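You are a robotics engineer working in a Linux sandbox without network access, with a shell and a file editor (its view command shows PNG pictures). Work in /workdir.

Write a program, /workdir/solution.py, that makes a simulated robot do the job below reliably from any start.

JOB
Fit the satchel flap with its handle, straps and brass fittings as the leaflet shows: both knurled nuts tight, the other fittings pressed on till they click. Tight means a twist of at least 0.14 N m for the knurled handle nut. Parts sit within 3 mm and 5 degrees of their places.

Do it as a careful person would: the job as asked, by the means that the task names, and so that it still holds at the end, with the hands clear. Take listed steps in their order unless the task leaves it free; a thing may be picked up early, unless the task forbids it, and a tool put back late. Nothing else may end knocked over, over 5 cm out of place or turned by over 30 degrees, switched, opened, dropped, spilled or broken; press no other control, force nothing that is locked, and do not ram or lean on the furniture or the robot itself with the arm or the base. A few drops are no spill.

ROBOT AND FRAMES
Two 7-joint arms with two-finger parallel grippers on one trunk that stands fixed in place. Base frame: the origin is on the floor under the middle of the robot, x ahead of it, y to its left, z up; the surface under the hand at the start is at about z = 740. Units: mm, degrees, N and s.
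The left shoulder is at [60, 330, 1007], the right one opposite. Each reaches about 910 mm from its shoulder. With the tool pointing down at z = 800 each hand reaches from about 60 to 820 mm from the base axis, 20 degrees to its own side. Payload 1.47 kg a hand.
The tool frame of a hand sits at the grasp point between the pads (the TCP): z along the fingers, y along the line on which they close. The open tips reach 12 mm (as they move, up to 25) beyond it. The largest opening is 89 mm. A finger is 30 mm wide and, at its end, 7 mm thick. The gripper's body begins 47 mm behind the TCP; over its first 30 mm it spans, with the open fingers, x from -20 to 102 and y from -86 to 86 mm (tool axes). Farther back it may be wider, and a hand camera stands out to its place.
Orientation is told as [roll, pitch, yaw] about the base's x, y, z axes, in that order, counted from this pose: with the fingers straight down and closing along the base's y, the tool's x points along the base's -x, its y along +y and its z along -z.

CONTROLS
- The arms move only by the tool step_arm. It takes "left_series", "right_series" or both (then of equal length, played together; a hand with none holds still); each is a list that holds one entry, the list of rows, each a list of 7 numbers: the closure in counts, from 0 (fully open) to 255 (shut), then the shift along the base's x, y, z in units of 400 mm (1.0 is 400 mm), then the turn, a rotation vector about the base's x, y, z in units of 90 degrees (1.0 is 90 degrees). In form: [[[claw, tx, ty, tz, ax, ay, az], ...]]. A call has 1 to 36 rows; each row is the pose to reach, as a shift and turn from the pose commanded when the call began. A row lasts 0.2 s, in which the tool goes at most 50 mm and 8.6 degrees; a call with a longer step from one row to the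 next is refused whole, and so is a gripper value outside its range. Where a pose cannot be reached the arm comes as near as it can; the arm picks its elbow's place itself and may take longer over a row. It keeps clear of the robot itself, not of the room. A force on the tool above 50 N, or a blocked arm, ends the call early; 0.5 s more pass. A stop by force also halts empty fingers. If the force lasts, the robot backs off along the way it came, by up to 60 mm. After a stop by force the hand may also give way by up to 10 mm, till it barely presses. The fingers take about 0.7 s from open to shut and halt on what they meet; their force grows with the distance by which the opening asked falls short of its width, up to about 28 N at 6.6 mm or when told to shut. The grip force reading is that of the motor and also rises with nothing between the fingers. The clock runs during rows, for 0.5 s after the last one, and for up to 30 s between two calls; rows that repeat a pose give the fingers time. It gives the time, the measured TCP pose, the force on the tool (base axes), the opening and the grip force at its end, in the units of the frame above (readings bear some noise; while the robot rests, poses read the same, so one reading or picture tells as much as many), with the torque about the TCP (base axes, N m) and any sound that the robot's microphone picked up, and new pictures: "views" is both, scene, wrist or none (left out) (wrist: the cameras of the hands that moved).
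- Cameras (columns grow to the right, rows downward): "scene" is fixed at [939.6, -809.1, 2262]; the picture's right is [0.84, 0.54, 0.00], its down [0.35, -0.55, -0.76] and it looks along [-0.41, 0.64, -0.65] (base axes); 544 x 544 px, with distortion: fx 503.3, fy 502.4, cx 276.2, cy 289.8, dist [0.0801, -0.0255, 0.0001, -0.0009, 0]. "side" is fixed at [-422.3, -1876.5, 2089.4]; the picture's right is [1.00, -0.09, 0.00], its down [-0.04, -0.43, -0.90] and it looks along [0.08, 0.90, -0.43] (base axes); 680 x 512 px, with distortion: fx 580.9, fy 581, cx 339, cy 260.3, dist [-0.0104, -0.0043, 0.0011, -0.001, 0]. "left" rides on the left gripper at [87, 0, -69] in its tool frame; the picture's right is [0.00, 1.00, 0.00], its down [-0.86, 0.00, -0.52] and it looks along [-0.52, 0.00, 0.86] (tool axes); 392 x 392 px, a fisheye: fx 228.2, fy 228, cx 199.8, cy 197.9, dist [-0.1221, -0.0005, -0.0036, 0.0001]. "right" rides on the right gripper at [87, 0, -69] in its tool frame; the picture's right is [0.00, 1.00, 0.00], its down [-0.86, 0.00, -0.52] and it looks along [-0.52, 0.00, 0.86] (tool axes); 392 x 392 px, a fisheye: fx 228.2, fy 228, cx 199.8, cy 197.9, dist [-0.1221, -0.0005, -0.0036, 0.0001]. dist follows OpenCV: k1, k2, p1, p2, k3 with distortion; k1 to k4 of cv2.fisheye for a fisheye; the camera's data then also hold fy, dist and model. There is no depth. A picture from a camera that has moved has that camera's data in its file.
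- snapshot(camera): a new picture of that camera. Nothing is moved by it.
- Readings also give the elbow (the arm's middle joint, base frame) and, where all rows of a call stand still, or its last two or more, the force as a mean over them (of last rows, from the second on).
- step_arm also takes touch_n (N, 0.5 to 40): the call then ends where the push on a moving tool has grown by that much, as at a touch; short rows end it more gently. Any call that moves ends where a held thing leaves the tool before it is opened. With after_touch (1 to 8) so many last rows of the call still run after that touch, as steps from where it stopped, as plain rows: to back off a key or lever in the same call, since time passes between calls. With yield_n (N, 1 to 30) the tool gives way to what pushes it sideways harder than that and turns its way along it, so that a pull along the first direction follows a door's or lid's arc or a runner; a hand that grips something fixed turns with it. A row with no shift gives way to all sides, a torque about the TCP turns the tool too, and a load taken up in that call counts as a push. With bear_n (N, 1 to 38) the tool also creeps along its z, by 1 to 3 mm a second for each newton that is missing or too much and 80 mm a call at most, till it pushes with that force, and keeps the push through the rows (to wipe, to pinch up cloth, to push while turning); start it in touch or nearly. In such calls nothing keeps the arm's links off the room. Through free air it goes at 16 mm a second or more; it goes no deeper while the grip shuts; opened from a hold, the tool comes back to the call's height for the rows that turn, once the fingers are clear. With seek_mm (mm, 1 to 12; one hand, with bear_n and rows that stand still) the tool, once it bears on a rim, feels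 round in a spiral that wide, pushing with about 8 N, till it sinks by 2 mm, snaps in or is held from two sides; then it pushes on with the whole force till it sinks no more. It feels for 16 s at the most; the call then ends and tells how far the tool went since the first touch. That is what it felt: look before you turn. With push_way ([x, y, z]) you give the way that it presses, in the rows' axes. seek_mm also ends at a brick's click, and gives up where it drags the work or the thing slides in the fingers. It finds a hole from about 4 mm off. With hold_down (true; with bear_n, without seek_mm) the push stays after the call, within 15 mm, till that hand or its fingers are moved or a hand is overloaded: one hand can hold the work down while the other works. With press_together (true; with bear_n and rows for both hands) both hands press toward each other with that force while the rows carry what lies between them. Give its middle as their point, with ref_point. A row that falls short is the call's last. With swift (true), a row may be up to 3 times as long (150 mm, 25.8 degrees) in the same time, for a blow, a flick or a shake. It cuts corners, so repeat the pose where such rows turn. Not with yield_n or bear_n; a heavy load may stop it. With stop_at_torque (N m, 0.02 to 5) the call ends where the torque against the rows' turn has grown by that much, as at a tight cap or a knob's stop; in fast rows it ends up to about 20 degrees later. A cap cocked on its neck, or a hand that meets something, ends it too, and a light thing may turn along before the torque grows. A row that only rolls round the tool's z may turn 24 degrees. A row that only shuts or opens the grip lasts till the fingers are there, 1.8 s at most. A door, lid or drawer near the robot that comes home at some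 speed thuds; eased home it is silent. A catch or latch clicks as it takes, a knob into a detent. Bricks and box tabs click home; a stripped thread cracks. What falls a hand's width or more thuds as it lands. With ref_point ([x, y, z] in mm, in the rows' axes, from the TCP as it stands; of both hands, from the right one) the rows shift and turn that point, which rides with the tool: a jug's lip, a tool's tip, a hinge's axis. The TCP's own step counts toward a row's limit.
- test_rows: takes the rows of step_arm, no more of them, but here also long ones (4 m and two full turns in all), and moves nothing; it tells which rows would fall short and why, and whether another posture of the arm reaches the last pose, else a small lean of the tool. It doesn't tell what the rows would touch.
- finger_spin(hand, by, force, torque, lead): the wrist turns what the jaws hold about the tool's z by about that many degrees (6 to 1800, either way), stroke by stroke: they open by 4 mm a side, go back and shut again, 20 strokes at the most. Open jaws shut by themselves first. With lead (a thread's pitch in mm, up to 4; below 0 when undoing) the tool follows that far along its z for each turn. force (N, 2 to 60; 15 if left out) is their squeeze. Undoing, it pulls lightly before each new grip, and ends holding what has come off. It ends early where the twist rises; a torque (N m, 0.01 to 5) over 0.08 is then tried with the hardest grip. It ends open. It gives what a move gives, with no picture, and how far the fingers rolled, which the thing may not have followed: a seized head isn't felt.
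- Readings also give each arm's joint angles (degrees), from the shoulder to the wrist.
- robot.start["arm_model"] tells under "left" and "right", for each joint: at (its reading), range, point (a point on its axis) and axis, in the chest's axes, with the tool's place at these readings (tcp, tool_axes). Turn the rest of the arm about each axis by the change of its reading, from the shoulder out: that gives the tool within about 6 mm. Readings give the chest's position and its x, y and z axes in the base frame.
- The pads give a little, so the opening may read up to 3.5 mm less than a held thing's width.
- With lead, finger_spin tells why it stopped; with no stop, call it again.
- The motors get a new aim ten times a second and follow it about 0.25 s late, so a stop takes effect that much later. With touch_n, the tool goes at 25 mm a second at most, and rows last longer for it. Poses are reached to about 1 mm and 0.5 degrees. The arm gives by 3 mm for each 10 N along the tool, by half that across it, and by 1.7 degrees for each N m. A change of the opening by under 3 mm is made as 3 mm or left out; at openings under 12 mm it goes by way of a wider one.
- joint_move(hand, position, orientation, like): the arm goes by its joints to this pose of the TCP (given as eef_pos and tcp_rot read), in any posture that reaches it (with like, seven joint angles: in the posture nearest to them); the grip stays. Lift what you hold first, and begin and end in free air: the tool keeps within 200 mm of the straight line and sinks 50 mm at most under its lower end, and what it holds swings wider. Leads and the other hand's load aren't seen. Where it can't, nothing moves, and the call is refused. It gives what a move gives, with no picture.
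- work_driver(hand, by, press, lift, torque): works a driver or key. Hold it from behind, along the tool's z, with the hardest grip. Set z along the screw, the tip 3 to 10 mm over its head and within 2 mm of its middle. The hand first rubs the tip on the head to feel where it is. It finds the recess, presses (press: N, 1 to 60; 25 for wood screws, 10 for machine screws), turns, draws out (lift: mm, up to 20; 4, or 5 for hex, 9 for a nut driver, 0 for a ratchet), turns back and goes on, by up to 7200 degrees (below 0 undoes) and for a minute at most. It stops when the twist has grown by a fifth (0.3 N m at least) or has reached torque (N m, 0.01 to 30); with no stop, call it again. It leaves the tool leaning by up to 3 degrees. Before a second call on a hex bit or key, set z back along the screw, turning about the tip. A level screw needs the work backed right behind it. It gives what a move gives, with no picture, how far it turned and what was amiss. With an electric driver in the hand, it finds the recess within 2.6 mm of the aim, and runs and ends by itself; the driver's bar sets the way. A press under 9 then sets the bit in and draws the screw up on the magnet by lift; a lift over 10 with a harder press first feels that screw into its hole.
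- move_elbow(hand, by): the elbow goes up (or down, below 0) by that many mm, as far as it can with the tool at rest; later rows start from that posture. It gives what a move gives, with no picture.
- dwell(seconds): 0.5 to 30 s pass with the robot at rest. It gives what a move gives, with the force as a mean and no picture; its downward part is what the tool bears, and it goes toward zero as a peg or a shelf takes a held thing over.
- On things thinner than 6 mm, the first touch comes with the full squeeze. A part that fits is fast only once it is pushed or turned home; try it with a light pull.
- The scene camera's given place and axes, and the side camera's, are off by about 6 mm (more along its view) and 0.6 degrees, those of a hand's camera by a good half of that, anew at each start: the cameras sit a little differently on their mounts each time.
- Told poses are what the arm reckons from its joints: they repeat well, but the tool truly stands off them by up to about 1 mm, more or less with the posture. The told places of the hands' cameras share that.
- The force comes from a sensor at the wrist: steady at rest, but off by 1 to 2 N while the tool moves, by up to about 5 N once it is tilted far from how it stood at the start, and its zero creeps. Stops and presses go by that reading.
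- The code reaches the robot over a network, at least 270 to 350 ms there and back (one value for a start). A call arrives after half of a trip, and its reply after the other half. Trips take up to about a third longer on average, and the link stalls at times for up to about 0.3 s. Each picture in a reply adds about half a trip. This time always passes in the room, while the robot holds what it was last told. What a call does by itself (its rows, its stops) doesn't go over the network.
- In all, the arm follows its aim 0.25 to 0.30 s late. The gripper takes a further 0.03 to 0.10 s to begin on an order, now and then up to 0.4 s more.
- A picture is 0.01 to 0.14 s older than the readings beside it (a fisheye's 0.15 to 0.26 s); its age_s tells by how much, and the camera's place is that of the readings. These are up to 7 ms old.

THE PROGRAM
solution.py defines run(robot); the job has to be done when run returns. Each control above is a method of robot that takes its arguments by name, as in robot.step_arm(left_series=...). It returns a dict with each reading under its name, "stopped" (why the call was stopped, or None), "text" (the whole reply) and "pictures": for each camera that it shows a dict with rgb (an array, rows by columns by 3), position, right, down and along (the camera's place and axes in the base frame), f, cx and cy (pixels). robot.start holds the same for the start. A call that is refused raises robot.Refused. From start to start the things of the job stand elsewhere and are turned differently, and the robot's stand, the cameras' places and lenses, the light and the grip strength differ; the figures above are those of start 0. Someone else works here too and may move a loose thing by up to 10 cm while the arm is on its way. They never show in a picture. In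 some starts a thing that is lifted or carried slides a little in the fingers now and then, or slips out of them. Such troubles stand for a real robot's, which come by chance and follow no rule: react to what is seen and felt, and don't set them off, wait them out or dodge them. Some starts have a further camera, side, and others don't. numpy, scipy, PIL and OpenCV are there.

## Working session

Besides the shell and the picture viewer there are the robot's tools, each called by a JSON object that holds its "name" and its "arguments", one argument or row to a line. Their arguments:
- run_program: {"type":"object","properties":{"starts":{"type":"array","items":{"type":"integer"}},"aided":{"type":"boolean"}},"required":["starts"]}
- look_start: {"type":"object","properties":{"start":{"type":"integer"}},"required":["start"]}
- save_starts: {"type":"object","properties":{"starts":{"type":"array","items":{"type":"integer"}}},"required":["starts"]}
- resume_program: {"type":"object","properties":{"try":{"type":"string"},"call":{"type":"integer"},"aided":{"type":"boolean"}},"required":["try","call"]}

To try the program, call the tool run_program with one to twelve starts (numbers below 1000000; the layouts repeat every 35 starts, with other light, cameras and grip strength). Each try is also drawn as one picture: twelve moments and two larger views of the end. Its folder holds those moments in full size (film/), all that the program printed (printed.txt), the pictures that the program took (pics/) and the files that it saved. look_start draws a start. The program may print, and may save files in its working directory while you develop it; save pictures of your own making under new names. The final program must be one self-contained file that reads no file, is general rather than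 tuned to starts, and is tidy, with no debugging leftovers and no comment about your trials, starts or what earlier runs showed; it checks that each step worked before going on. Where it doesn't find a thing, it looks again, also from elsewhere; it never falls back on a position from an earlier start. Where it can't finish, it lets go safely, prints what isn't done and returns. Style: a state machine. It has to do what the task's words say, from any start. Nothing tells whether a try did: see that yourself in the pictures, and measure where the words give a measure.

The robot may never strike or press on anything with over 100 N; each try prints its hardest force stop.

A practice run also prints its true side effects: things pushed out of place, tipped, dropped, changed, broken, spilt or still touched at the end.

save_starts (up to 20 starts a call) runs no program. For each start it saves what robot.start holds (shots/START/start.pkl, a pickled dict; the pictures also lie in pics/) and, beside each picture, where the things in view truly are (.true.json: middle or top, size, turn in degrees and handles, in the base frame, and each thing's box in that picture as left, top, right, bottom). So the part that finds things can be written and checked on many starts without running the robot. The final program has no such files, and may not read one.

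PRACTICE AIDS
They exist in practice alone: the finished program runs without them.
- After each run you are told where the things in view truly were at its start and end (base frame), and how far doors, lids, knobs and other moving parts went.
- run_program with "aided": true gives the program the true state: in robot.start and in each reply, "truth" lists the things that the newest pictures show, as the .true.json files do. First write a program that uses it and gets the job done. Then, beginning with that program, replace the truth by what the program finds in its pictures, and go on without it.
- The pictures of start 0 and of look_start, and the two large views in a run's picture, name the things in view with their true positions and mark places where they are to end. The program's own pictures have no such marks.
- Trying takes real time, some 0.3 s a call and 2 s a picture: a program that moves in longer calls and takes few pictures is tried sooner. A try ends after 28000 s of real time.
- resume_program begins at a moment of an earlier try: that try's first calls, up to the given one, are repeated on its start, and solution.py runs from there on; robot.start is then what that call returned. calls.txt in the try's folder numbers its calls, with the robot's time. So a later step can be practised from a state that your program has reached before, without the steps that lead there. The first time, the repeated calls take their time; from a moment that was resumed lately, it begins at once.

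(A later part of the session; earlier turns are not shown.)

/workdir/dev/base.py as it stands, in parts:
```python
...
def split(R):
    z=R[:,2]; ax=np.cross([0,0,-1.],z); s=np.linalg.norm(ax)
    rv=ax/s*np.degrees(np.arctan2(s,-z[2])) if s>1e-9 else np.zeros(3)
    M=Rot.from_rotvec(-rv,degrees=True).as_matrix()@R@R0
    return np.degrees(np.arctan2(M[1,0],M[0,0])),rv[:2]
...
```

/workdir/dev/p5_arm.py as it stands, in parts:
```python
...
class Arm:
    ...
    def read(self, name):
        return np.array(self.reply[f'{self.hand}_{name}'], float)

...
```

View /tmp/a.png

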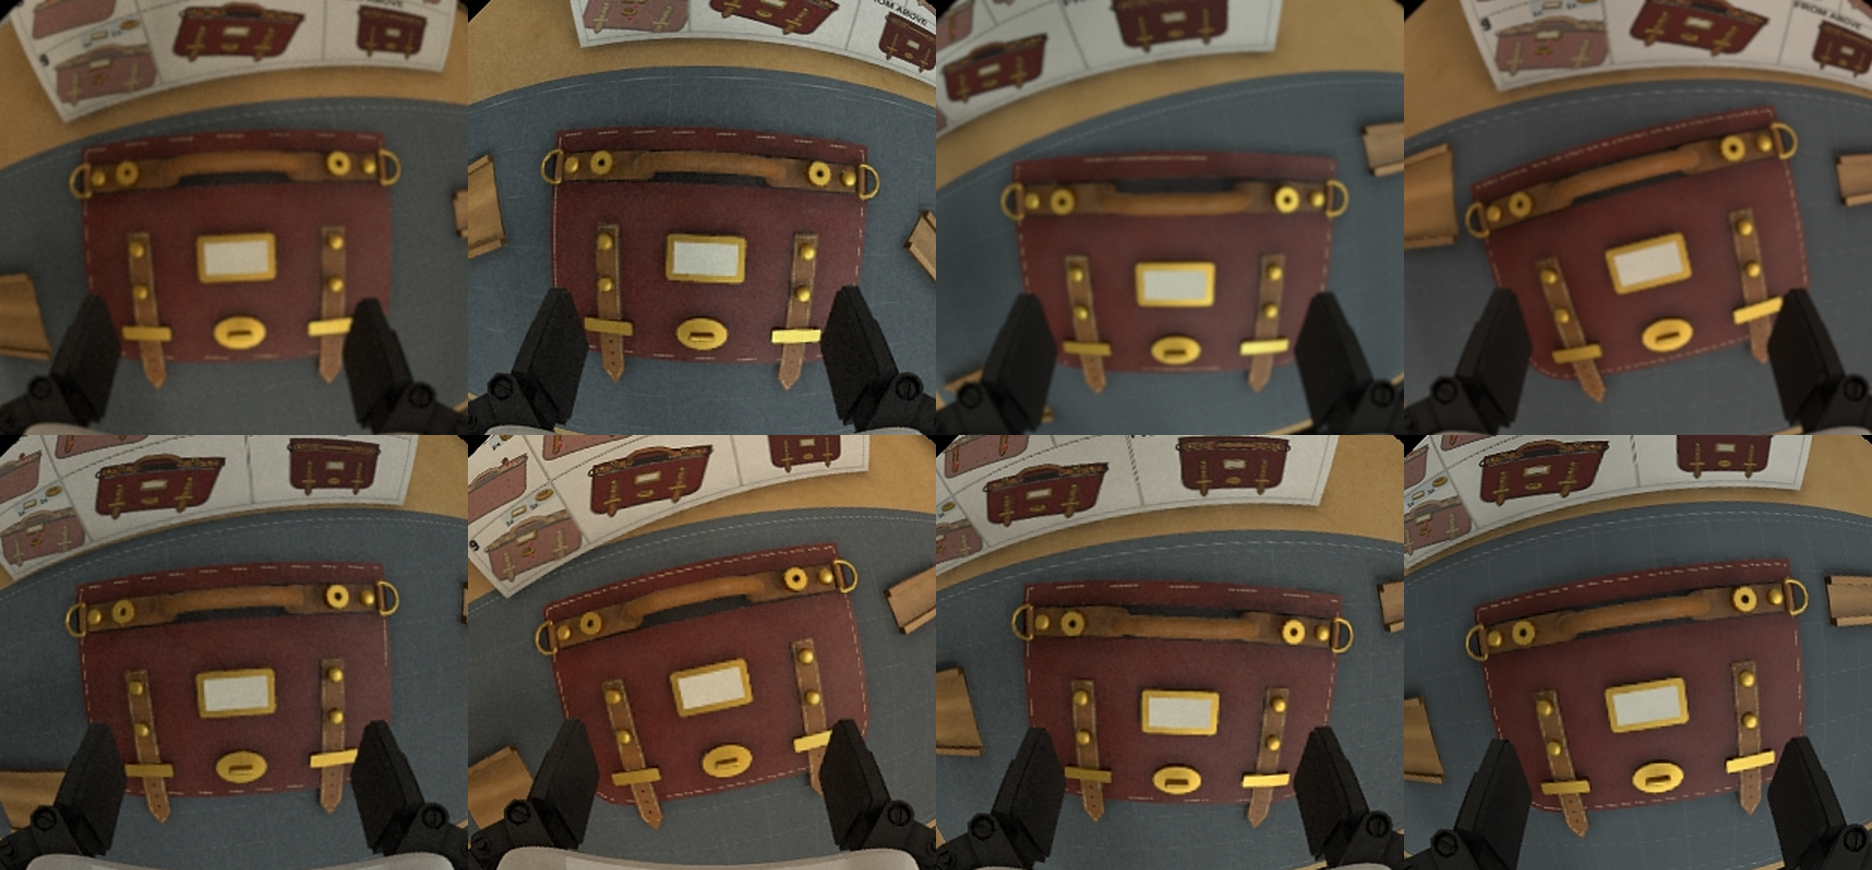

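```bash
cd /workdir; python3 - <<'E'
import glob,re
for f in sorted(glob.glob('runs/0[4-6]*/log.txt')):
    L=open(f).read().split('\n')
    for i,l in enumerate(L):
        if l.startswith('SEAT') and 'keeper' in l:
            k=i+1; lo=[]
            while k<len(L) and (L[k].startswith(('lower','seek','   '))): lo.append(L[k]); k+=1
            n=sum(x.startswith('lower') for x in lo)
            held=[x for x in L[i-4:i] if x.startswith('held')]
            last=[x for x in lo if x.startswith('lower')]
            print(f[5:-8],l.split()[2],n,'SEEK' if any(x.startswith('seek') for x in lo) else '',held[-1][18:] if held else '', last[-1] if last else '')
E
cat dev/p1_shapes.py | sed -n '/^Place/,$p' | head -30; sed -n 150,260p dev/p5_arm.py
```

```text
044_start36 418 1  [-0.41 -0.14  0.    0.2 ] 0.54 lower [ 0.   0.6  1.1 -0.2 -0.2  0. ] [-0.3  0.8  0.5]
044_start36 450 1 SEEK [ 1.22 -0.18  0.    0.59] 0.66 lower [ 0.2  0.4  3.  -0.1 -0.  -0.3] [0.  0.4 0.9]
044_start36 476 1 SEEK [-0.01  0.16  0.   -0.39] 0.65 lower [ 0.7 -0.5  4.  -0.  -0.1 -0. ] [0.4 0.4 0.8]
044_start38 378 1 SEEK [ 1.24  0.08  0.   -1.17] 0.52 lower [ 0.7 -0.6  3.7 -0.2  0.2 -0.1] [-0.4  0.2  0.8]
044_start38 417 1 SEEK [ 0.28 -0.26  0.   -0.2 ] 0.62 lower [ 0.5  0.1  4.3  0.2  0.1 -0. ] [-0.4  0.5  0.6]
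044_start40 408 1  [0.06 0.32 0.   0.59] 0.46 lower [ 0.1  0.8  1.  -0.1  0.  -0. ] [-0.4  0.4  0.7]
044_start40 427 1 SEEK [-0.41 -0.16  0.   -0.05] 0.52 lower [ 0.4 -0.4  3.2 -0.   0.  -0. ] [-0.2  0.   0.5]
044_start41 407 1 SEEK [-0.44  0.48  0.   -1.17] 0.44 lower [ 1.  -0.4  4.1 -0.2  0.  -0. ] [-0.3  0.5  0.4]
044_start41 442 1 SEEK [ 0.29  0.16  0.   -0.93] 0.52 lower [ 0.3 -0.4  3.6 -0.2  0.   0.1] [-0.7  0.3  0.7]
044_start46 495 1  [-0.31  0.16  0.   -0.39] 0.53 lower [ 0.1  0.2  1.3 -0.2  0.2  0.3] [0.5 0.4 0.7]
044_start46 524 1 SEEK [-1.24 -0.16  0.   -0.59] 0.56 lower [ 0.5 -0.5  3.2 -0.2  0.1  0.2] [-0.3 -0.7  0.1]
044_start49 403 1 SEEK [-0.01  0.04  0.   -0.24] 0.5 lower [ 0.4  0.4  3.1 -0.   0.  -0.2] [ 0.9 -0.4 -0.7]
044_start49 462 1 SEEK [-0.49 -0.08  0.    0.63] 0.48 lower [ 0.2 -0.4  4.3  0.  -0.   0.1] [ 0.3  0.1 -0.4]
044_start53 444 1  [0.04 0.26 0.   0.83] 0.43 lower [ 0.2  0.2  1.3  0.1 -0.1 -0. ] [-0.1  0.7  2. ]
044_start53 477 1 SEEK [ 0.1  -0.02  0.    1.17] 0.46 lower [ 0.6  0.1  3.1  0.1  0.1 -0.1] [-0.6  0.3  1. ]
046_start42 503 1  [-0.46 -0.1   0.    0.  ] 0.59 lower [ 0.1 -0.5  1.3 -0.1  0.  -0. ] [ 0.5 -1.   0.5] [-0.5 -0.1]
046_start42 534 11 SEEK [-0.88 -0.16  0.    0.  ] 0.51 lower [ 0.4 -1.1  5.7  0.   0.1 -0.1] [ 0.7 -0.9  0.2] [1.1 0.4]
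046_start43 649 4  [-0.54  0.16  0.    0.  ] 0.51 lower [ 0.1  0.5  1.3 -0.5 -0.1  0.2] [-0.5 -1.2 -0.7] [-0.5  0.1]
046_start43 704 6  [ 0.4  -0.24  0.    0.  ] 0.69 lower [-0.7 -0.1  2.4 -0.  -0.2 -0.1] [ 0.5 -1.4 -0.5] [-0.2  0.7]
046_start45 379 1  [ 0.06 -0.16  0.    0.  ] 0.52 lower [ 0.4  0.9  1.  -0.  -0.   0.1] [ 0.2 -0.7  1.2] [-0.9  0.4]
046_start45 396 1  [-0.46 -0.16  0.   -0.  ] 0.51 lower [ 0.3 -0.1  1.1 -0.2 -0.1 -0. ] [ 0.2 -0.7  0.8] [0.1 0.3]
046_start47 390 1  [-0.1   0.12  0.    0.  ] 0.53 lower [ 0.8  0.1  1.6  0.1 -0.2 -0.3] [-0.8 -0.4  0.8] [-0.2  0.7]
046_start47 408 2  [-0.1  -0.06  0.    0.  ] 0.62 lower [ 0.6 -1.   1.4  0.   0.1  0.1] [-0.1 -0.6  0.8] [-0.8 -0.8]
046_start48 403 1  [ 0.06  0.24  0.   -0.  ] 0.5 lower [-0.1  0.2  1.6 -0.3 -0.1  0.1] [-0.7  0.3  0.5] [-0.3 -0. ]
046_start48 420 1  [0.06 0.16 0.   0.  ] 0.48 lower [ 0.3  0.5  1.3  0.3 -0.1 -0. ] [-0.9  0.3  0.4] [-0.4  0.4]
046_start50 447 1  [-0.06  0.46  0.    0.  ] 0.51 lower [ 0.2  0.5  1.2 -0.   0.1 -0. ] [0.6 1.1 0.3] [-0.6  0.2]
046_start50 473 4  [-0.34  0.16  0.    0.  ] 0.61 lower [-0.4 -1.   1.2 -0.2  0.  -0. ] [0.2 0.6 0.5] [-1.1  0.3]
046_start51 681 1  [ 0. -0.  0. -0.] 0.5 lower [0.3 0.2 1.3 0.1 0.  0.2] [-0.3  0.7  0.1] [-0.2  0.3]
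046_start51 698 1  [ 0.3 -0.4  0.   0. ] 0.64 lower [-0.2 -0.3  1.2  0.1  0.1 -0.1] [-0.4 -0.1  0.5] [-0.3  0.1]
046_start52 565 4  [ 0.18 -0.16  0.    0.  ] 0.52 lower [ 0.3  0.7  1.4 -0.3  0.  -0. ] [0.  0.2 0.1] [-0.7  0.3]
046_start52 588 11 SEEK [0.66 0.1  0.   0.  ] 0.55 lower [-0.2 -1.4  6.2 -0.1  0.1  0. ] [ 0.   0.4 -0.1] [ 1.4 -0.1]
046_start52 636 1  [-0.46  0.06  0.    0.  ] 0.55 lower [ 0.1  0.5  1.1  0.1  0.1 -0.1] [-0.1  0.9  0.5] [-0.5  0.1]
047_start35 404 1  [-0.16 -0.06  0.    0.  ] 0.49 lower [ 0.1  0.7  1.4  0.1  0.1 -0. ] [0.2 0.5 0. ] [-0.7  0. ]
047_start35 422 5  [0.16 0.3  0.   0.  ] 0.57 lower [ 0.3 -1.1  1.1 -0.2  0.1  0. ] [0.2 0.5 0.6] [-1.1 -0.4]
047_start37 453 1  [ 0.4 -0.   0.   0. ] 0.54 lower [ 0.3  0.1  1.2  0.1 -0.2 -0. ] [ 0.1 -0.3  0.6] [-0.   0.3]
047_start37 485 5  [-0.16 -0.18  0.    0.  ] 0.53 lower [-0.1  1.1  0.8  0.1  0.2  0.1] [ 0.2 -0.3  0.4] [-1.2  0. ]
047_start39 529 1  [-0.36 -0.5   0.    0.  ] 0.52 lower [ 0.5  0.6  1.1  0.2 -0.1  0. ] [0.6 0.1 1.3] [-0.7  0.5]
047_start39 566 1  [-0.46 -0.24  0.    0.  ] 0.63 lower [ 0.4 -0.8  1.1 -0.2  0.  -0. ] [0.1 0.  1.2] [-0.8 -0.4]
047_start44 467 1  [-0.5  0.   0.   0. ] 0.48 lower [ 0.4  0.4  1.2  0.2 -0.   0.1] [0.1 1.6 0.9] [-0.4  0.4]
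047_start44 486 4  [-0.16 -0.24  0.    0.  ] 0.53 lower [ 0.1  0.4  1.2 -0.2  0.  -0. ] [-0.2  1.7  0.7] [-0.4  0.1]
047_start54 382 1  [-0.1  0.1  0.   0. ] 0.52 lower [ 0.4  0.8  1.6  0.1 -0.  -0.1] [-0.4  0.6  0.7] [-0.8  0.2]
047_start54 421 1  [-0.16  0.    0.    0.  ] 0.66 lower [ 0.  -0.3  1.2 -0.2 -0.1 -0.1] [-0.1  0.7  0.5] [-0.2 -0. ]
047_start71 425 1  [-0.6   0.24  0.    0.  ] 0.5 lower [ 0.4  0.6  1.   0.3  0.  -0. ] [-0.1  1.4  0.3] [-0.6  0.4]
047_start71 457 1  [-0.06 -0.34  0.    0.  ] 0.61 lower [-0.1 -0.4  1.6 -0.2 -0.2 -0.2] [ 0.1  1.1 -0.2] [-0.4  0.1]
047_start76 434 1  [-0.66 -0.16  0.    0.  ] 0.55 lower [ 0.2  0.4  1.3 -0.  -0.2  0.1] [1.2 0.5 0.1] [-0.4  0.2]
047_start76 482 2  [ 0.3  -0.22  0.    0.  ] 0.63 lower [ 0.4 -1.2  1.4 -0.3 -0.3  0.1] [0.7 0.6 0.6] [-1.2 -0.5]
048_start73 728 1  [-0.4  -0.16  0.    0.  ] 0.5 lower [ 0.2  0.7  1.   0.  -0.1 -0.1] [-1.  -0.3  1.5] [-0.7  0.1]
048_start73 760 3  [-0.18 -0.24  0.    0.  ] 0.62 lower [-0.1 -1.5  1.1  0.   0.1 -0.2] [-0.9 -0.1  1.2] [-1.5 -0.1]
048_start77 591 1  [-0.34 -0.3   0.    0.  ] 0.63 lower [-0.5 -0.7  1.4 -0.1  0.   0.1] [-0.5 -0.5  0.9] [-0.7  0.5]
048_start77 640 1  [-0.5 -0.1  0.   0. ] 0.56 lower [ 0.1  0.6  1.6  0.1  0.  -0.1] [-0.6 -0.5  0.8] [-0.6  0.1]
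048_start80 585 1  [-1.06  0.24  0.    0.  ] 0.52 lower [0.3 0.9 1.5 0.2 0.  0.2] [ 0.6 -1.2 -0.2] [-0.9  0.3]
048_start80 618 4  [-0.22 -0.36  0.    0.  ] 0.65 lower [ 0.3 -0.6  2.1  0.1  0.2  0.1] [ 0.8 -1.3 -0.1] [-0.6 -0.4]
048_start82 589 1  [ 0.1 -0.1  0.   0. ] 0.49 lower [ 0.5  0.6  1.1 -0.2  0.  -0. ] [-0.2 -0.5  0.3] [-0.7  0.3]
048_start82 607 1  [-0.38 -0.1   0.    0.  ] 0.61 lower [-0.2 -0.6  1.1 -0.2  0.1 -0.2] [-0.8 -0.8  0.6] [-0.6  0. ]
048_start84 529 1  [-1.  -0.3  0.   0. ] 0.53 lower [ 0.5  1.1  1.3  0.  -0.2 -0.1] [ 1.2 -0.4 -0.1] [-1.1  0.5]
048_start84 584 1  [-0.76 -0.16  0.    0.  ] 0.53 lower [ 0.3  0.5  1.1  0.1 -0.2  0.1] [ 0.8 -0.4  0.1] [-0.5  0.3]
052_start106 582 1  [ 0.76 -0.1   0.    0.  ] 0.53 lower [ 0.2  0.6  1.3  0.2 -0.1 -0. ] [ 0.3 -0.1  0.5] [-0.6  0.2]
052_start106 630 1  [-0.22 -0.06  0.    0.  ] 0.65 lower [ 0.2 -1.1  1.2  0.1  0.  -0. ] [0.3 0.1 0.7] [-1.1 -0.3]
052_start111 526 1  [-0.34  0.06  0.    0.  ] 0.55 lower [ 0.1  1.   1.1  0.  -0.1  0.2] [0.7 0.1 0.5] [-1.  0.]
052_start111 592 1  [-0.06 -0.06  0.    0.  ] 0.65 lower [-0.  -0.9  1.3  0.1 -0.2 -0.1] [-0.3  0.7  0.5] [-0.9  0. ]
052_start70 606 1  [-0.06  0.1   0.    0.  ] 0.51 lower [ 0.3  0.8  1.2 -0.1 -0.2  0.1] [ 1.7 -0.9  1.9] [-0.8  0.2]
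052_start70 642 1  [-0.84 -0.18  0.    0.  ] 0.65 lower [ 0.3 -1.1  1.2 -0.1  0.1 -0. ] [ 1.5 -1.1  2.3] [-1.1 -0.4]
052_start72 730 1  [-0.1   0.44  0.   -0.  ] 0.53 lower [ 0.4  0.6  1.5  0.2 -0.   0.2] [1.2 0.7 0.8] [-0.6  0.5]
052_start72 815 2  [-0.4  0.5  0.   0. ] 0.56 lower [ 0.1  0.3  1.2 -0.3  0.   0.1] [0.4 0.7 0.4] [-0.3  0.2]
052_start74 602 1  [-0.3  0.1  0.   0. ] 0.55 lower [ 0.1  0.6  1.3 -0.  -0.1  0.2] [-0.4 -0.1  1.4] [-0.6  0.1]
052_start74 658 1  [-0.06 -0.06  0.    0.  ] 0.62 lower [ 0.2 -0.9  1.6 -0.1 -0.1 -0.2] [-0.9  0.4  1. ] [-0.9 -0.2]
052_start79 550 1  [-0.44  0.06  0.    0.  ] 0.53 lower [ 0.2  1.   1.2 -0.1  0.2  0. ] [-0.2  0.1  0.2] [-0.9  0.3]
052_start79 618 2  [0.1 0.  0.  0. ] 0.53 lower [-0.4  1.   1.5 -0.1  0.  -0. ] [ 0.  -0.3 -0.1] [-1.1 -0.3]
052_start81 676 1  [0.1  0.24 0.   0.  ] 0.52 lower [0.5 0.5 1.6 0.2 0.  0.2] [-1.1  0.1  0.7] [-0.5  0.4]
052_start81 719 1  [-0.76 -0.    0.    0.  ] 0.66 lower [ 0.3 -0.7  1.3  0.1  0.2 -0. ] [-1.1  0.2  0.9] [-0.7 -0.3]
052_start83 608 4  [-0.6  -0.16  0.    0.  ] 0.47 lower [ 0.2  0.4  1.6 -0.2 -0.1  0.1] [ 0.1 -0.6  1. ] [-0.3  0.2]
052_start83 631 1  [ 0.06 -0.16  0.   -0.  ] 0.53 lower [ 0.   0.7  2.   0.2  0.  -0. ] [-0.2 -0.1  1.1] [-0.7  0.2]
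053_start39 238 1  [ 0.18  0.1   0.   -0.  ] 0.56 lower [ 0.3  0.7  1.3  0.2  0.1 -0.1] [0.3 0.2 0.8] [-0.7  0.3]
053_start70 223 1  [-0.04 -0.06  0.    0.  ] 0.54 lower [ 0.4  0.9  1.   0.2  0.  -0. ] [ 1.5 -0.8  0.7] [-1.   0.4]
054_start105 503 1  [-0.   0.1  0.   0. ] 0.55 lower [ 0.2  0.6  1.5  0.1  0.  -0. ] [0.  0.3 0.2] [-0.6  0.2]
054_start105 521 1  [-0.6 -0.   0.   0. ] 0.61 lower [ 0.1 -0.7  1.   0.1 -0.  -0.1] [0.  0.4 0.5] [-0.7 -0.1]
054_start109 384 1  [-0.24 -0.    0.   -0.  ] 0.58 lower [ 0.2  0.6  1.2 -0.2 -0.1 -0. ] [0.2 0.5 0. ] [-0.6  0.2]
054_start109 421 1  [-0.4  -0.04  0.    0.  ] 0.64 lower [ 0.  -0.6  1.  -0.1  0.  -0. ] [0.  0.6 0.1] [-0.6 -0. ]
054_start113 476 1  [-0.34  0.16  0.   -0.  ] 0.5 lower [ 0.3  0.6  1.1 -0.1  0.2 -0. ] [-0.3  0.6  0.9] [-0.6  0.2]
054_start113 509 1  [0.34 0.   0.   0.  ] 0.62 lower [-0.  -0.8  1.5 -0.3  0.1 -0.2] [-0.1  0.4  0.8] [-0.8 -0. ]
054_start115 390 1  [-0.82  0.06  0.    0.  ] 0.54 lower [-0.3  1.1  1.3  0.1 -0.1  0.1] [0.1 0.2 0.4] [-1.1 -0.3]
054_start115 408 1  [-1.46 -0.    0.   -0.  ] 0.55 lower [ 0.3  1.   1.  -0.1  0.   0.1] [-0.2  0.3  1. ] [-1.1  0.3]
054_start118 528 1  [ 0.46 -0.06  0.    0.  ] 0.52 lower [ 0.2  0.3  1.2  0.4  0.1 -0.2] [-1.5  0.3  1.6] [-0.3  0.3]
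054_start118 545 4  [ 1.1 -0.1  0.   0. ] 0.55 lower [-0.1  0.6  2.2 -0.5 -0.2  0.1] [-1.  -1.7  2.8] [-0.7  0. ]
054_start120 451 1  [-0.18 -0.24  0.    0.  ] 0.5 lower [ 0.2  0.5  1.5  0.3 -0.  -0.2] [ 0.  -0.8  0.2] [-0.5  0.2]
054_start120 477 1  [-0.1   0.42  0.    0.  ] 0.61 lower [ 0.1 -0.4  1.3  0.2  0.1  0.1] [-0.2 -0.8  0. ] [-0.4 -0.1]
054_start122 432 1  [-0.06 -0.4   0.    0.  ] 0.56 lower [ 0.2  1.2  1.7  0.1  0.1 -0. ] [1.  0.7 0.7] [-1.2  0.2]
054_start122 449 8  [-0.04 -0.4   0.    0.  ] 0.52 lower [ 0.1  0.3  1.1  0.  -0.1 -0. ] [1.1 0.6 0.7] [-0.3  0.1]
054_start124 404 1  [0.24 0.06 0.   0.  ] 0.51 lower [ 0.3  1.   1.4 -0.  -0.  -0.1] [-0.3 -0.9 -0.6] [-1.1  0.1]
054_start124 443 1  [-0.9 -0.1  0.   0. ] 0.6 lower [-0.1 -0.8  1.3 -0.  -0.   0.1] [ 0.  -0.5 -0.4] [-0.8 -0. ]
059_start25 94 1  [-0.4  0.1  0.   0. ] 0.5 lower [ 0.1  1.   1.2 -0.1  0.1  0.1] [-0.2  0.   0.8] [-1.   0.1]
059_start26 141 2  [0.1  0.16 0.   0.  ] 0.47 lower [ 0.2  0.7  1.5 -0.4  0.3  0.1] [ 0.2 -0.4  0.5] [-0.7  0.2]
060_start26 75 3  [0.7 0.5 0.  0. ] 0.49 lower [-0.1  0.6  1.5 -0.1  0.1 -0. ] [ 0.6 -0.1  0.6] [-0.6 -0.1]
065_start3003 385 1  [-0.9   0.06  0.    0.  ] 0.52 lower [ 0.6  1.1  1.4  0.  -0.2 -0. ] [0.5 0.3 0. ] [-1.1  0.5]
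065_start3003 402 1  [ 0.04 -0.1   0.    0.  ] 0.62 lower [-0.5 -1.3  1.1 -0.1 -0.  -0.2] [ 0.1  0.5 -0.2] [-1.4  0.4]
065_start3024 376 2  [-0.46  0.18  0.    0.  ] 0.52 lower [ 0.1  1.   1.  -0.  -0.1  0.4] [ 0.5 -0.3  0.8] [-1.   0.2]
065_start3024 415 1  [0.   0.46 0.   0.  ] 0.56 lower [ 0.5  0.3  1.4 -0.1  0.1  0.1] [0. 0. 1.] [-0.2  0.6]
065_start3026 434 1  [-0.9 -0.1  0.   0. ] 0.51 lower [ 0.7  0.6  1.4 -0.1 -0.2 -0.1] [-0.5  0.3  0.3] [-0.7  0.6]
065_start3026 451 1  [-0.06 -0.22  0.    0.  ] 0.59 lower [ 0.3 -0.7  1.2 -0.3  0.  -0.2] [-0.9  0.3  0.6] [-0.6 -0.4]
065_start3028 424 1  [-0.3  0.1  0.   0. ] 0.54 lower [ 0.3  0.5  1.4  0.2 -0.2 -0.1] [ 1.3 -0.4  1.6] [-0.5  0.3]
065_start3028 457 1  [0.14 0.1  0.   0.  ] 0.55 lower [ 0.4  0.7  0.9 -0.   0.1 -0. ] [ 1.3 -0.3  1.6] [-0.7  0.4]
065_start60 446 1  [-0.3   0.24  0.    0.  ] 0.47 lower [ 0.2  1.4  1.2  0.1 -0.   0.1] [ 0.  -0.2  0.7] [-1.4  0.2]
065_start60 464 1  [-0.1 -0.1  0.   0. ] 0.5 lower [ 0.3  0.6  1.4  0.1  0.  -0. ] [-0.3 -0.6  0.3] [-0.6  0.3]
065_start61 416 1  [-0.   -0.24  0.    0.  ] 0.48 lower [ 0.   0.7  1.3 -0.4  0.1 -0. ] [-0.3 -0.4  0.2] [-0.7 -0. ]
065_start61 455 1  [ 0.16 -0.24  0.    0.  ] 0.56 lower [ 0.6 -0.7  1.4  0.1 -0.  -0.1] [-0.2 -0.1  0.3] [-0.7 -0.6]
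065_start67 404 1  [-0.6 -0.1  0.   0. ] 0.48 lower [ 0.4  1.1  1.1  0.2 -0.2  0.1] [-0.2 -0.3 -0.1] [-1.1  0.4]
065_start67 421 1  [-0.24 -0.06  0.    0.  ] 0.61 lower [ 0.4 -0.5  1.5 -0.  -0.2  0. ] [-0.3 -0.6 -0.2] [-0.5 -0.4]
Place = namedtuple('Place', 'shape pose entry')
PLACES = ([Place(BAR, (0, 70, 5, 0), 13), Place(TAB, (115, 70, 9, 0), 9.5), Place(TAB, (-115, 70, 9, 180), 9.5),
           Place(HANDLE, (0, 70, 13, 0), 8)]
          + [Place(NUT, (x, 70, 17, 0), 7.5) for x in (86, -86)]
          + [Place(STRAP, (x, -59, 5, 90), 7) for x in (85, -85)]
          + [Place(CAP, (x, 70, 13, 0), 5.5) for x in (118, -118)]
          + [Place(CAP, (x, y, 9, 0), 5.5) for x in (85, -85) for y in (5, -32)]
          + [Place(KEEPER, (x, -72, 5, 0), 2.5) for x in (85, -85)]
          + [Place(FRAME, (0, -5, 5, 0), 2.5), Place(LOCK, (0, -72, 5, 0), 2.5)])
        way = stances[np.linspace(0, len(stances) - 1, 12).round().astype(int)]
        rows = self.rows_to(way)
        for before, rotvec in zip(rows[:, 3:], rows[1:, 3:]):
            rotvec -= 360 * unit(rotvec) * (np.linalg.norm(rotvec - before) > 180)
        verdict = self.robot.test_rows(**self.series(rows))['text']
        note('  TEST', verdict) if 'short' in verdict else 0
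        return not re.search(rf'fall short: row [\d, ]*{len(way)} ', verdict)

    def go(self, stances, **options):
        """Goes through the stances, and makes sure that it got there."""
        goal = np.atleast_2d(stances)[-1]
        for way in (stances, goal):
            if self.follow(way, **options):
                raise Trouble(self.reply['stopped'])
            miss = self.stance - self.unwound(goal)
            if np.linalg.norm(miss[:3]) < 2 and np.abs(miss[3:]).max() < 2:
                return
            self.take_stock()
        self.stuck = True
        raise Trouble(f'the {self.hand} arm fell short of its aim')

    def spin(self, angle, per_row, **options):
        """Turns about the fingers, anticlockwise seen from above; tells why it was stopped, if so."""
        angles = np.linspace(0, angle, int(np.ceil(abs(angle) / per_row)) + 1)[1:, None]
        return self.send(np.hstack([np.zeros((len(angles), 3)), -angles * self.aim_axes[:, 2]]), **options)

    def ask_opening(self, width):
        self.closure = float(np.clip(255 * (1 - width / 89), 0, 255))

    def grip(self, width):
        self.ask_opening(width)
        self.send(np.zeros((1, 6)))

    def bear(self, force, before):
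        """Goes from pushing down with one force to another, and tells the force that it then keeps.
        The arm gives outward under a load, so it draws inward by as much."""
        inward = -self.SPRING * (force - before) * heading(self.outward(self.stance))
        stopped = self.send(np.tile(np.r_[inward, 0, 0, 0], (5, 1)), bear_n=force, push_way=[0, 0, -1])
        note('  bear', force, self.stance.round(1), self.read('ft_force'), self.latched)
        return 1 if stopped else force

    def feel_for_hole(self):
        self.send(np.zeros((6, 6)), bear_n=8, seek_mm=4, push_way=[0, 0, -1])
        self.send(np.zeros((5, 6)), bear_n=1, push_way=[0, 0, -1])

    @property
    def leaning(self):
        """Whether the elbow has wandered from its posture, which leans it away from the robot's flank."""
        way = self.outward(self.stance)
        swivel = -self.side * (self.read('joint angles')[2] + 0.17 * (self.stance[3] - way) + 0.45 * way)
        return not -28 < swivel < 6

    def straighten(self, stance):
        """Goes by the joints to an upright stance in free air, with the elbow above the hand."""
        way = float(self.outward(stance))
        self.reply = self.robot.joint_move(
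            hand=self.hand, position=[float(v) for v in stance[:3]], orientation=[0, 0, float(wrap(stance[3] + 180))],
            like=[self.side * (way - 6), 4, self.side * 6, 102, 0, 74, -self.side * float(wrap(stance[3] - way))])
        self.stuck = False
        self.take_stock()
        if self.reply['stopped']:
            raise Trouble(self.reply['stopped'])

    def view(self):
        """The picture of the last reply, or a new one."""
        if self.hand not in self.reply.get('pictures', {}):
            self.reply = {**self.reply, **self.robot.snapshot(camera=self.hand)}
        picture = self.reply['pictures'][self.hand]
        if self.balance is None:
            self.balance = white_balance(picture['rgb'])
        return View(picture, self)
```

```bash
cd /workdir; python3 - <<'E'
import glob,re,numpy as np
np.set_printoptions(suppress=True,precision=2,linewidth=200)
R=[]
for f in sorted(glob.glob('runs/0[4-6]*/log.txt')):
    if f[5:8]<'046': continue
    L=open(f).read().split('\n')
    v=[np.array(re.findall(r'\[(.*?)\]',l)[0].split(),float) for l in L if l.startswith('verify pointed')]
    h=[np.array(re.findall(r'\[(.*?)\]',l)[0].split(),float) for l in L if l.startswith('held pointed')]
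    N=[]
    for i,l in enumerate(L):
        if l.startswith('SEAT') and 'keeper' in l:
            k=i+1; lo=[]
            while k<len(L) and (L[k].startswith(('lower','seek','   '))): lo.append(L[k]); k+=1
            N.append([np.array(re.findall(r'\[(.*?)\]',x)[0].split(),float)[2] for x in lo if x.startswith('lower')])
    if len(v)==2 and len(N)>=2:
        print(f[5:-8],v[0][[0,1,3]],v[1][[0,1,3]],'held',h[-1][[1,3]],len(N[0]),np.array(N[1])); R.append(np.r_[v[0],v[1],len(N[0]),len(N[1])])
R=np.array(R); print(R.mean(0),R.std(0))
E
grep -n -A4 '^STRAP' dev/p1_shapes.py
```

```text
046_start42 [-0.1  0.1  0.1] [-0.2  0.3  0.1] held [0.   0.12] 1 [3.9 4.4 3.9 4.5 3.9 4.4 4.2 4.  5.6 5.6 5.7]
046_start43 [ 0.2  0.5 -0.2] [-0.2  0.2  0. ] held [0. 0.] 4 [2.6 2.5 2.5 5.1 2.6 2.4]
046_start45 [-0.2 -0.3  0. ] [ 0.2  0.2 -0.2] held [-0.34  0.32] 1 [1.1]
046_start47 [ 0.2  0.4 -0.3] [ 0.3  0.2 -0.3] held [ 0.06 -0.16] 1 [4.5 1.4]
046_start48 [ 0.6 -0.1  0.2] [ 0.6  0.5 -0.1] held [-0.06  0.38] 1 [1.3]
046_start50 [ 0.3 -0.5  0.1] [-0.2  0.4  0.1] held [0.11 0.29] 1 [3.6 3.6 3.7 1.2]
046_start51 [ 0.4 -0.  -0.1] [0.3 0.  0.5] held [-0.06 -0.07] 1 [1.2]
046_start52 [0.2 0.  0. ] [-0.2 -0.2  0.1] held [-0.16  0.  ] 4 [5.3 6.1 5.7 3.  5.9 6.3 3.  3.  2.8 5.2 6.2]
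047_start35 [ 0.3  0.1 -0.2] [-0.2  0.2 -0.1] held [ 0.34 -0.25] 1 [3.6 3.7 3.8 4.3 1.1]
047_start37 [-0.5 -0.5  0.2] [-0.4  0.2  0.1] held [0.06 0.13] 1 [4.2 2.8 4.2 4.2 0.8]
047_start44 [-0.1  0.  -0.1] [-0.5  0.2 -0.3] held [-0.   -0.29] 1 [2.8 3.1 3.4 1.2]
047_start54 [-0.2 -0.3  0.1] [-0.2 -0.3 -0.2] held [-0.    0.07] 1 [1.2]
047_start71 [ 0.2 -0.3  0.2] [-0.2  0.6 -0.4] held [0.04 0.15] 1 [1.6]
047_start76 [-0.1 -0.1 -0.2] [ 0.2  0.5 -0. ] held [-0.24  0.06] 1 [4.  1.4]
048_start73 [0.2 0.1 0.3] [ 0.2  0.2 -0.4] held [ 0.   -0.12] 1 [3.9 3.8 1.1]
048_start77 [-0.1  0.  -0.1] [ 0.5 -0.2  0.2] held [-0.16  0.29] 1 [1.6]
048_start80 [0.3 0.5 0. ] [ 0.2 -0.3 -0.3] held [0.06 0.  ] 1 [3.7 3.9 5.3 2.1]
048_start82 [ 0.2 -0.2 -0.2] [-0.   0.3  0.1] held [-0.16  0.07] 1 [1.1]
048_start84 [-0.5 -0.3 -0.1] [-0.3 -0.5  0.1] held [-0.28  0.04] 1 [1.1]
052_start106 [0.4 0.1 0.2] [ 0.2  0.2 -0.4] held [-0.1  -0.17] 1 [1.2]
052_start111 [ 0.  -0.8  0.2] [-1.3  0.   0.1] held [ 0.16 -0.29] 1 [1.3]
052_start72 [ 0.1 -0.2  0.2] [ 0.1 -0.3 -0.1] held [0.   0.29] 1 [3.8 1.2]
052_start74 [ 0.3 -0.2  0. ] [ 0.2  0.5 -0.1] held [-0.16 -0.1 ] 1 [1.6]
052_start79 [ 0.5  0.4 -0.1] [ 0.3 -0.1 -0.1] held [-0.3  -0.07] 1 [3.4 1.5]
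052_start81 [ 0.5 -0.  -0.1] [ 0.2  0.3 -0.2] held [0.04 0.04] 1 [1.3]
052_start83 [ 0.6 -0.4  0. ] [ 0.3  0.1 -0.4] held [-0.1  0. ] 4 [2.]
054_start105 [ 0.2  0.3 -0.3] [ 0.2 -0.  -0. ] held [0.06 0.03] 1 [1.]
054_start109 [ 0.4 -0.5  0.1] [-0.5 -0.2 -0. ] held [-0.16  0.07] 1 [1.]
054_start113 [ 0.2 -0.2 -0.1] [0.2 0.2 0. ] held [-0.06 -0.07] 1 [1.5]
054_start115 [0.3 0.1 0.1] [ 0.2 -0.  -0.4] held [ 0.16 -0.07] 1 [1.]
054_start118 [-0.2 -0.2 -0.3] [ 0.5  0.9 -0.3] held [ 0.   -0.07] 1 [3.4 5.5 3.6 2.2]
054_start120 [ 0.1  0.2 -0.2] [-0.  -0.3 -0.1] held [0.1  0.04] 1 [1.3]
054_start122 [-0.1  0.2 -0.2] [-0.2 -0.6 -0.1] held [-0.55  0.22] 1 [3.7 3.7 4.4 3.8 4.1 4.3 3.9 1.1]
054_start124 [0.2 0.4 0.2] [0. 0. 0.] held [-0.16 -0.06] 1 [1.3]
065_start3003 [0.6 0.2 0. ] [ 0.1 -0.1  0.1] held [-0.3  -0.22] 1 [1.1]
065_start3024 [ 0.5 -0.2 -0.1] [-0.2  0.1  0.2] held [0.1  0.22] 2 [1.4]
065_start3026 [ 0.5 -0.2  0. ] [-0.2  0.6 -0.2] held [-0.3  -0.03] 1 [1.2]
065_start3028 [-0.  -0.2 -0.2] [-0.1  0.5 -0.4] held [-0.16 -0.1 ] 1 [0.9]
065_start60 [0.4 0.2 0.2] [ 0.8 -0.2  0. ] held [-0.18  0.13] 1 [1.4]
065_start61 [ 0.4  0.5 -0.2] [ 0.3  0.6 -0.2] held [-0.16 -0.17] 1 [1.4]
065_start67 [-0.  -0.2 -0.3] [-0.1  0.3  0.1] held [-0.3   0.17] 1 [1.5]
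[ 0.18 -0.04  0.   -0.03  0.02  0.12  0.   -0.09  1.24  2.41] [0.28 0.3  0.   0.17 0.36 0.32 0.   0.2  0.79 2.56]
173:STRAP = Shape('pointed strap', 'tan', [(np.array([[78, 11], [-61, 11], [-78, 0], [-61, -11], [78, -11.0]]), 0, 4)],
174-              holes((27, 64), 4), grain=3, sure=0.28, grip=(12, 0, 0.5, 0), width=22, span=54)
175-TAB = Shape('ring tab', 'tan', [(slab(-41, 22, 12, (0.5, 4, 4, 0.5)), 0, 4)], holes((-29, 3), 4),
176-            bulk=[(slab(14, 41, 16), 9)], grain=3, sure=0.28, grip=(-13, 0, 0.5, 0), width=24, span=21, glare=0.6)
177-HANDLE_FEET = (slab(45, 100, 12, 8), slab(-100, -45, 12, 8))
```

```bash
cd /workdir; cmp solution.py dev/final_v4.txt && echo same
```

```text
same
```

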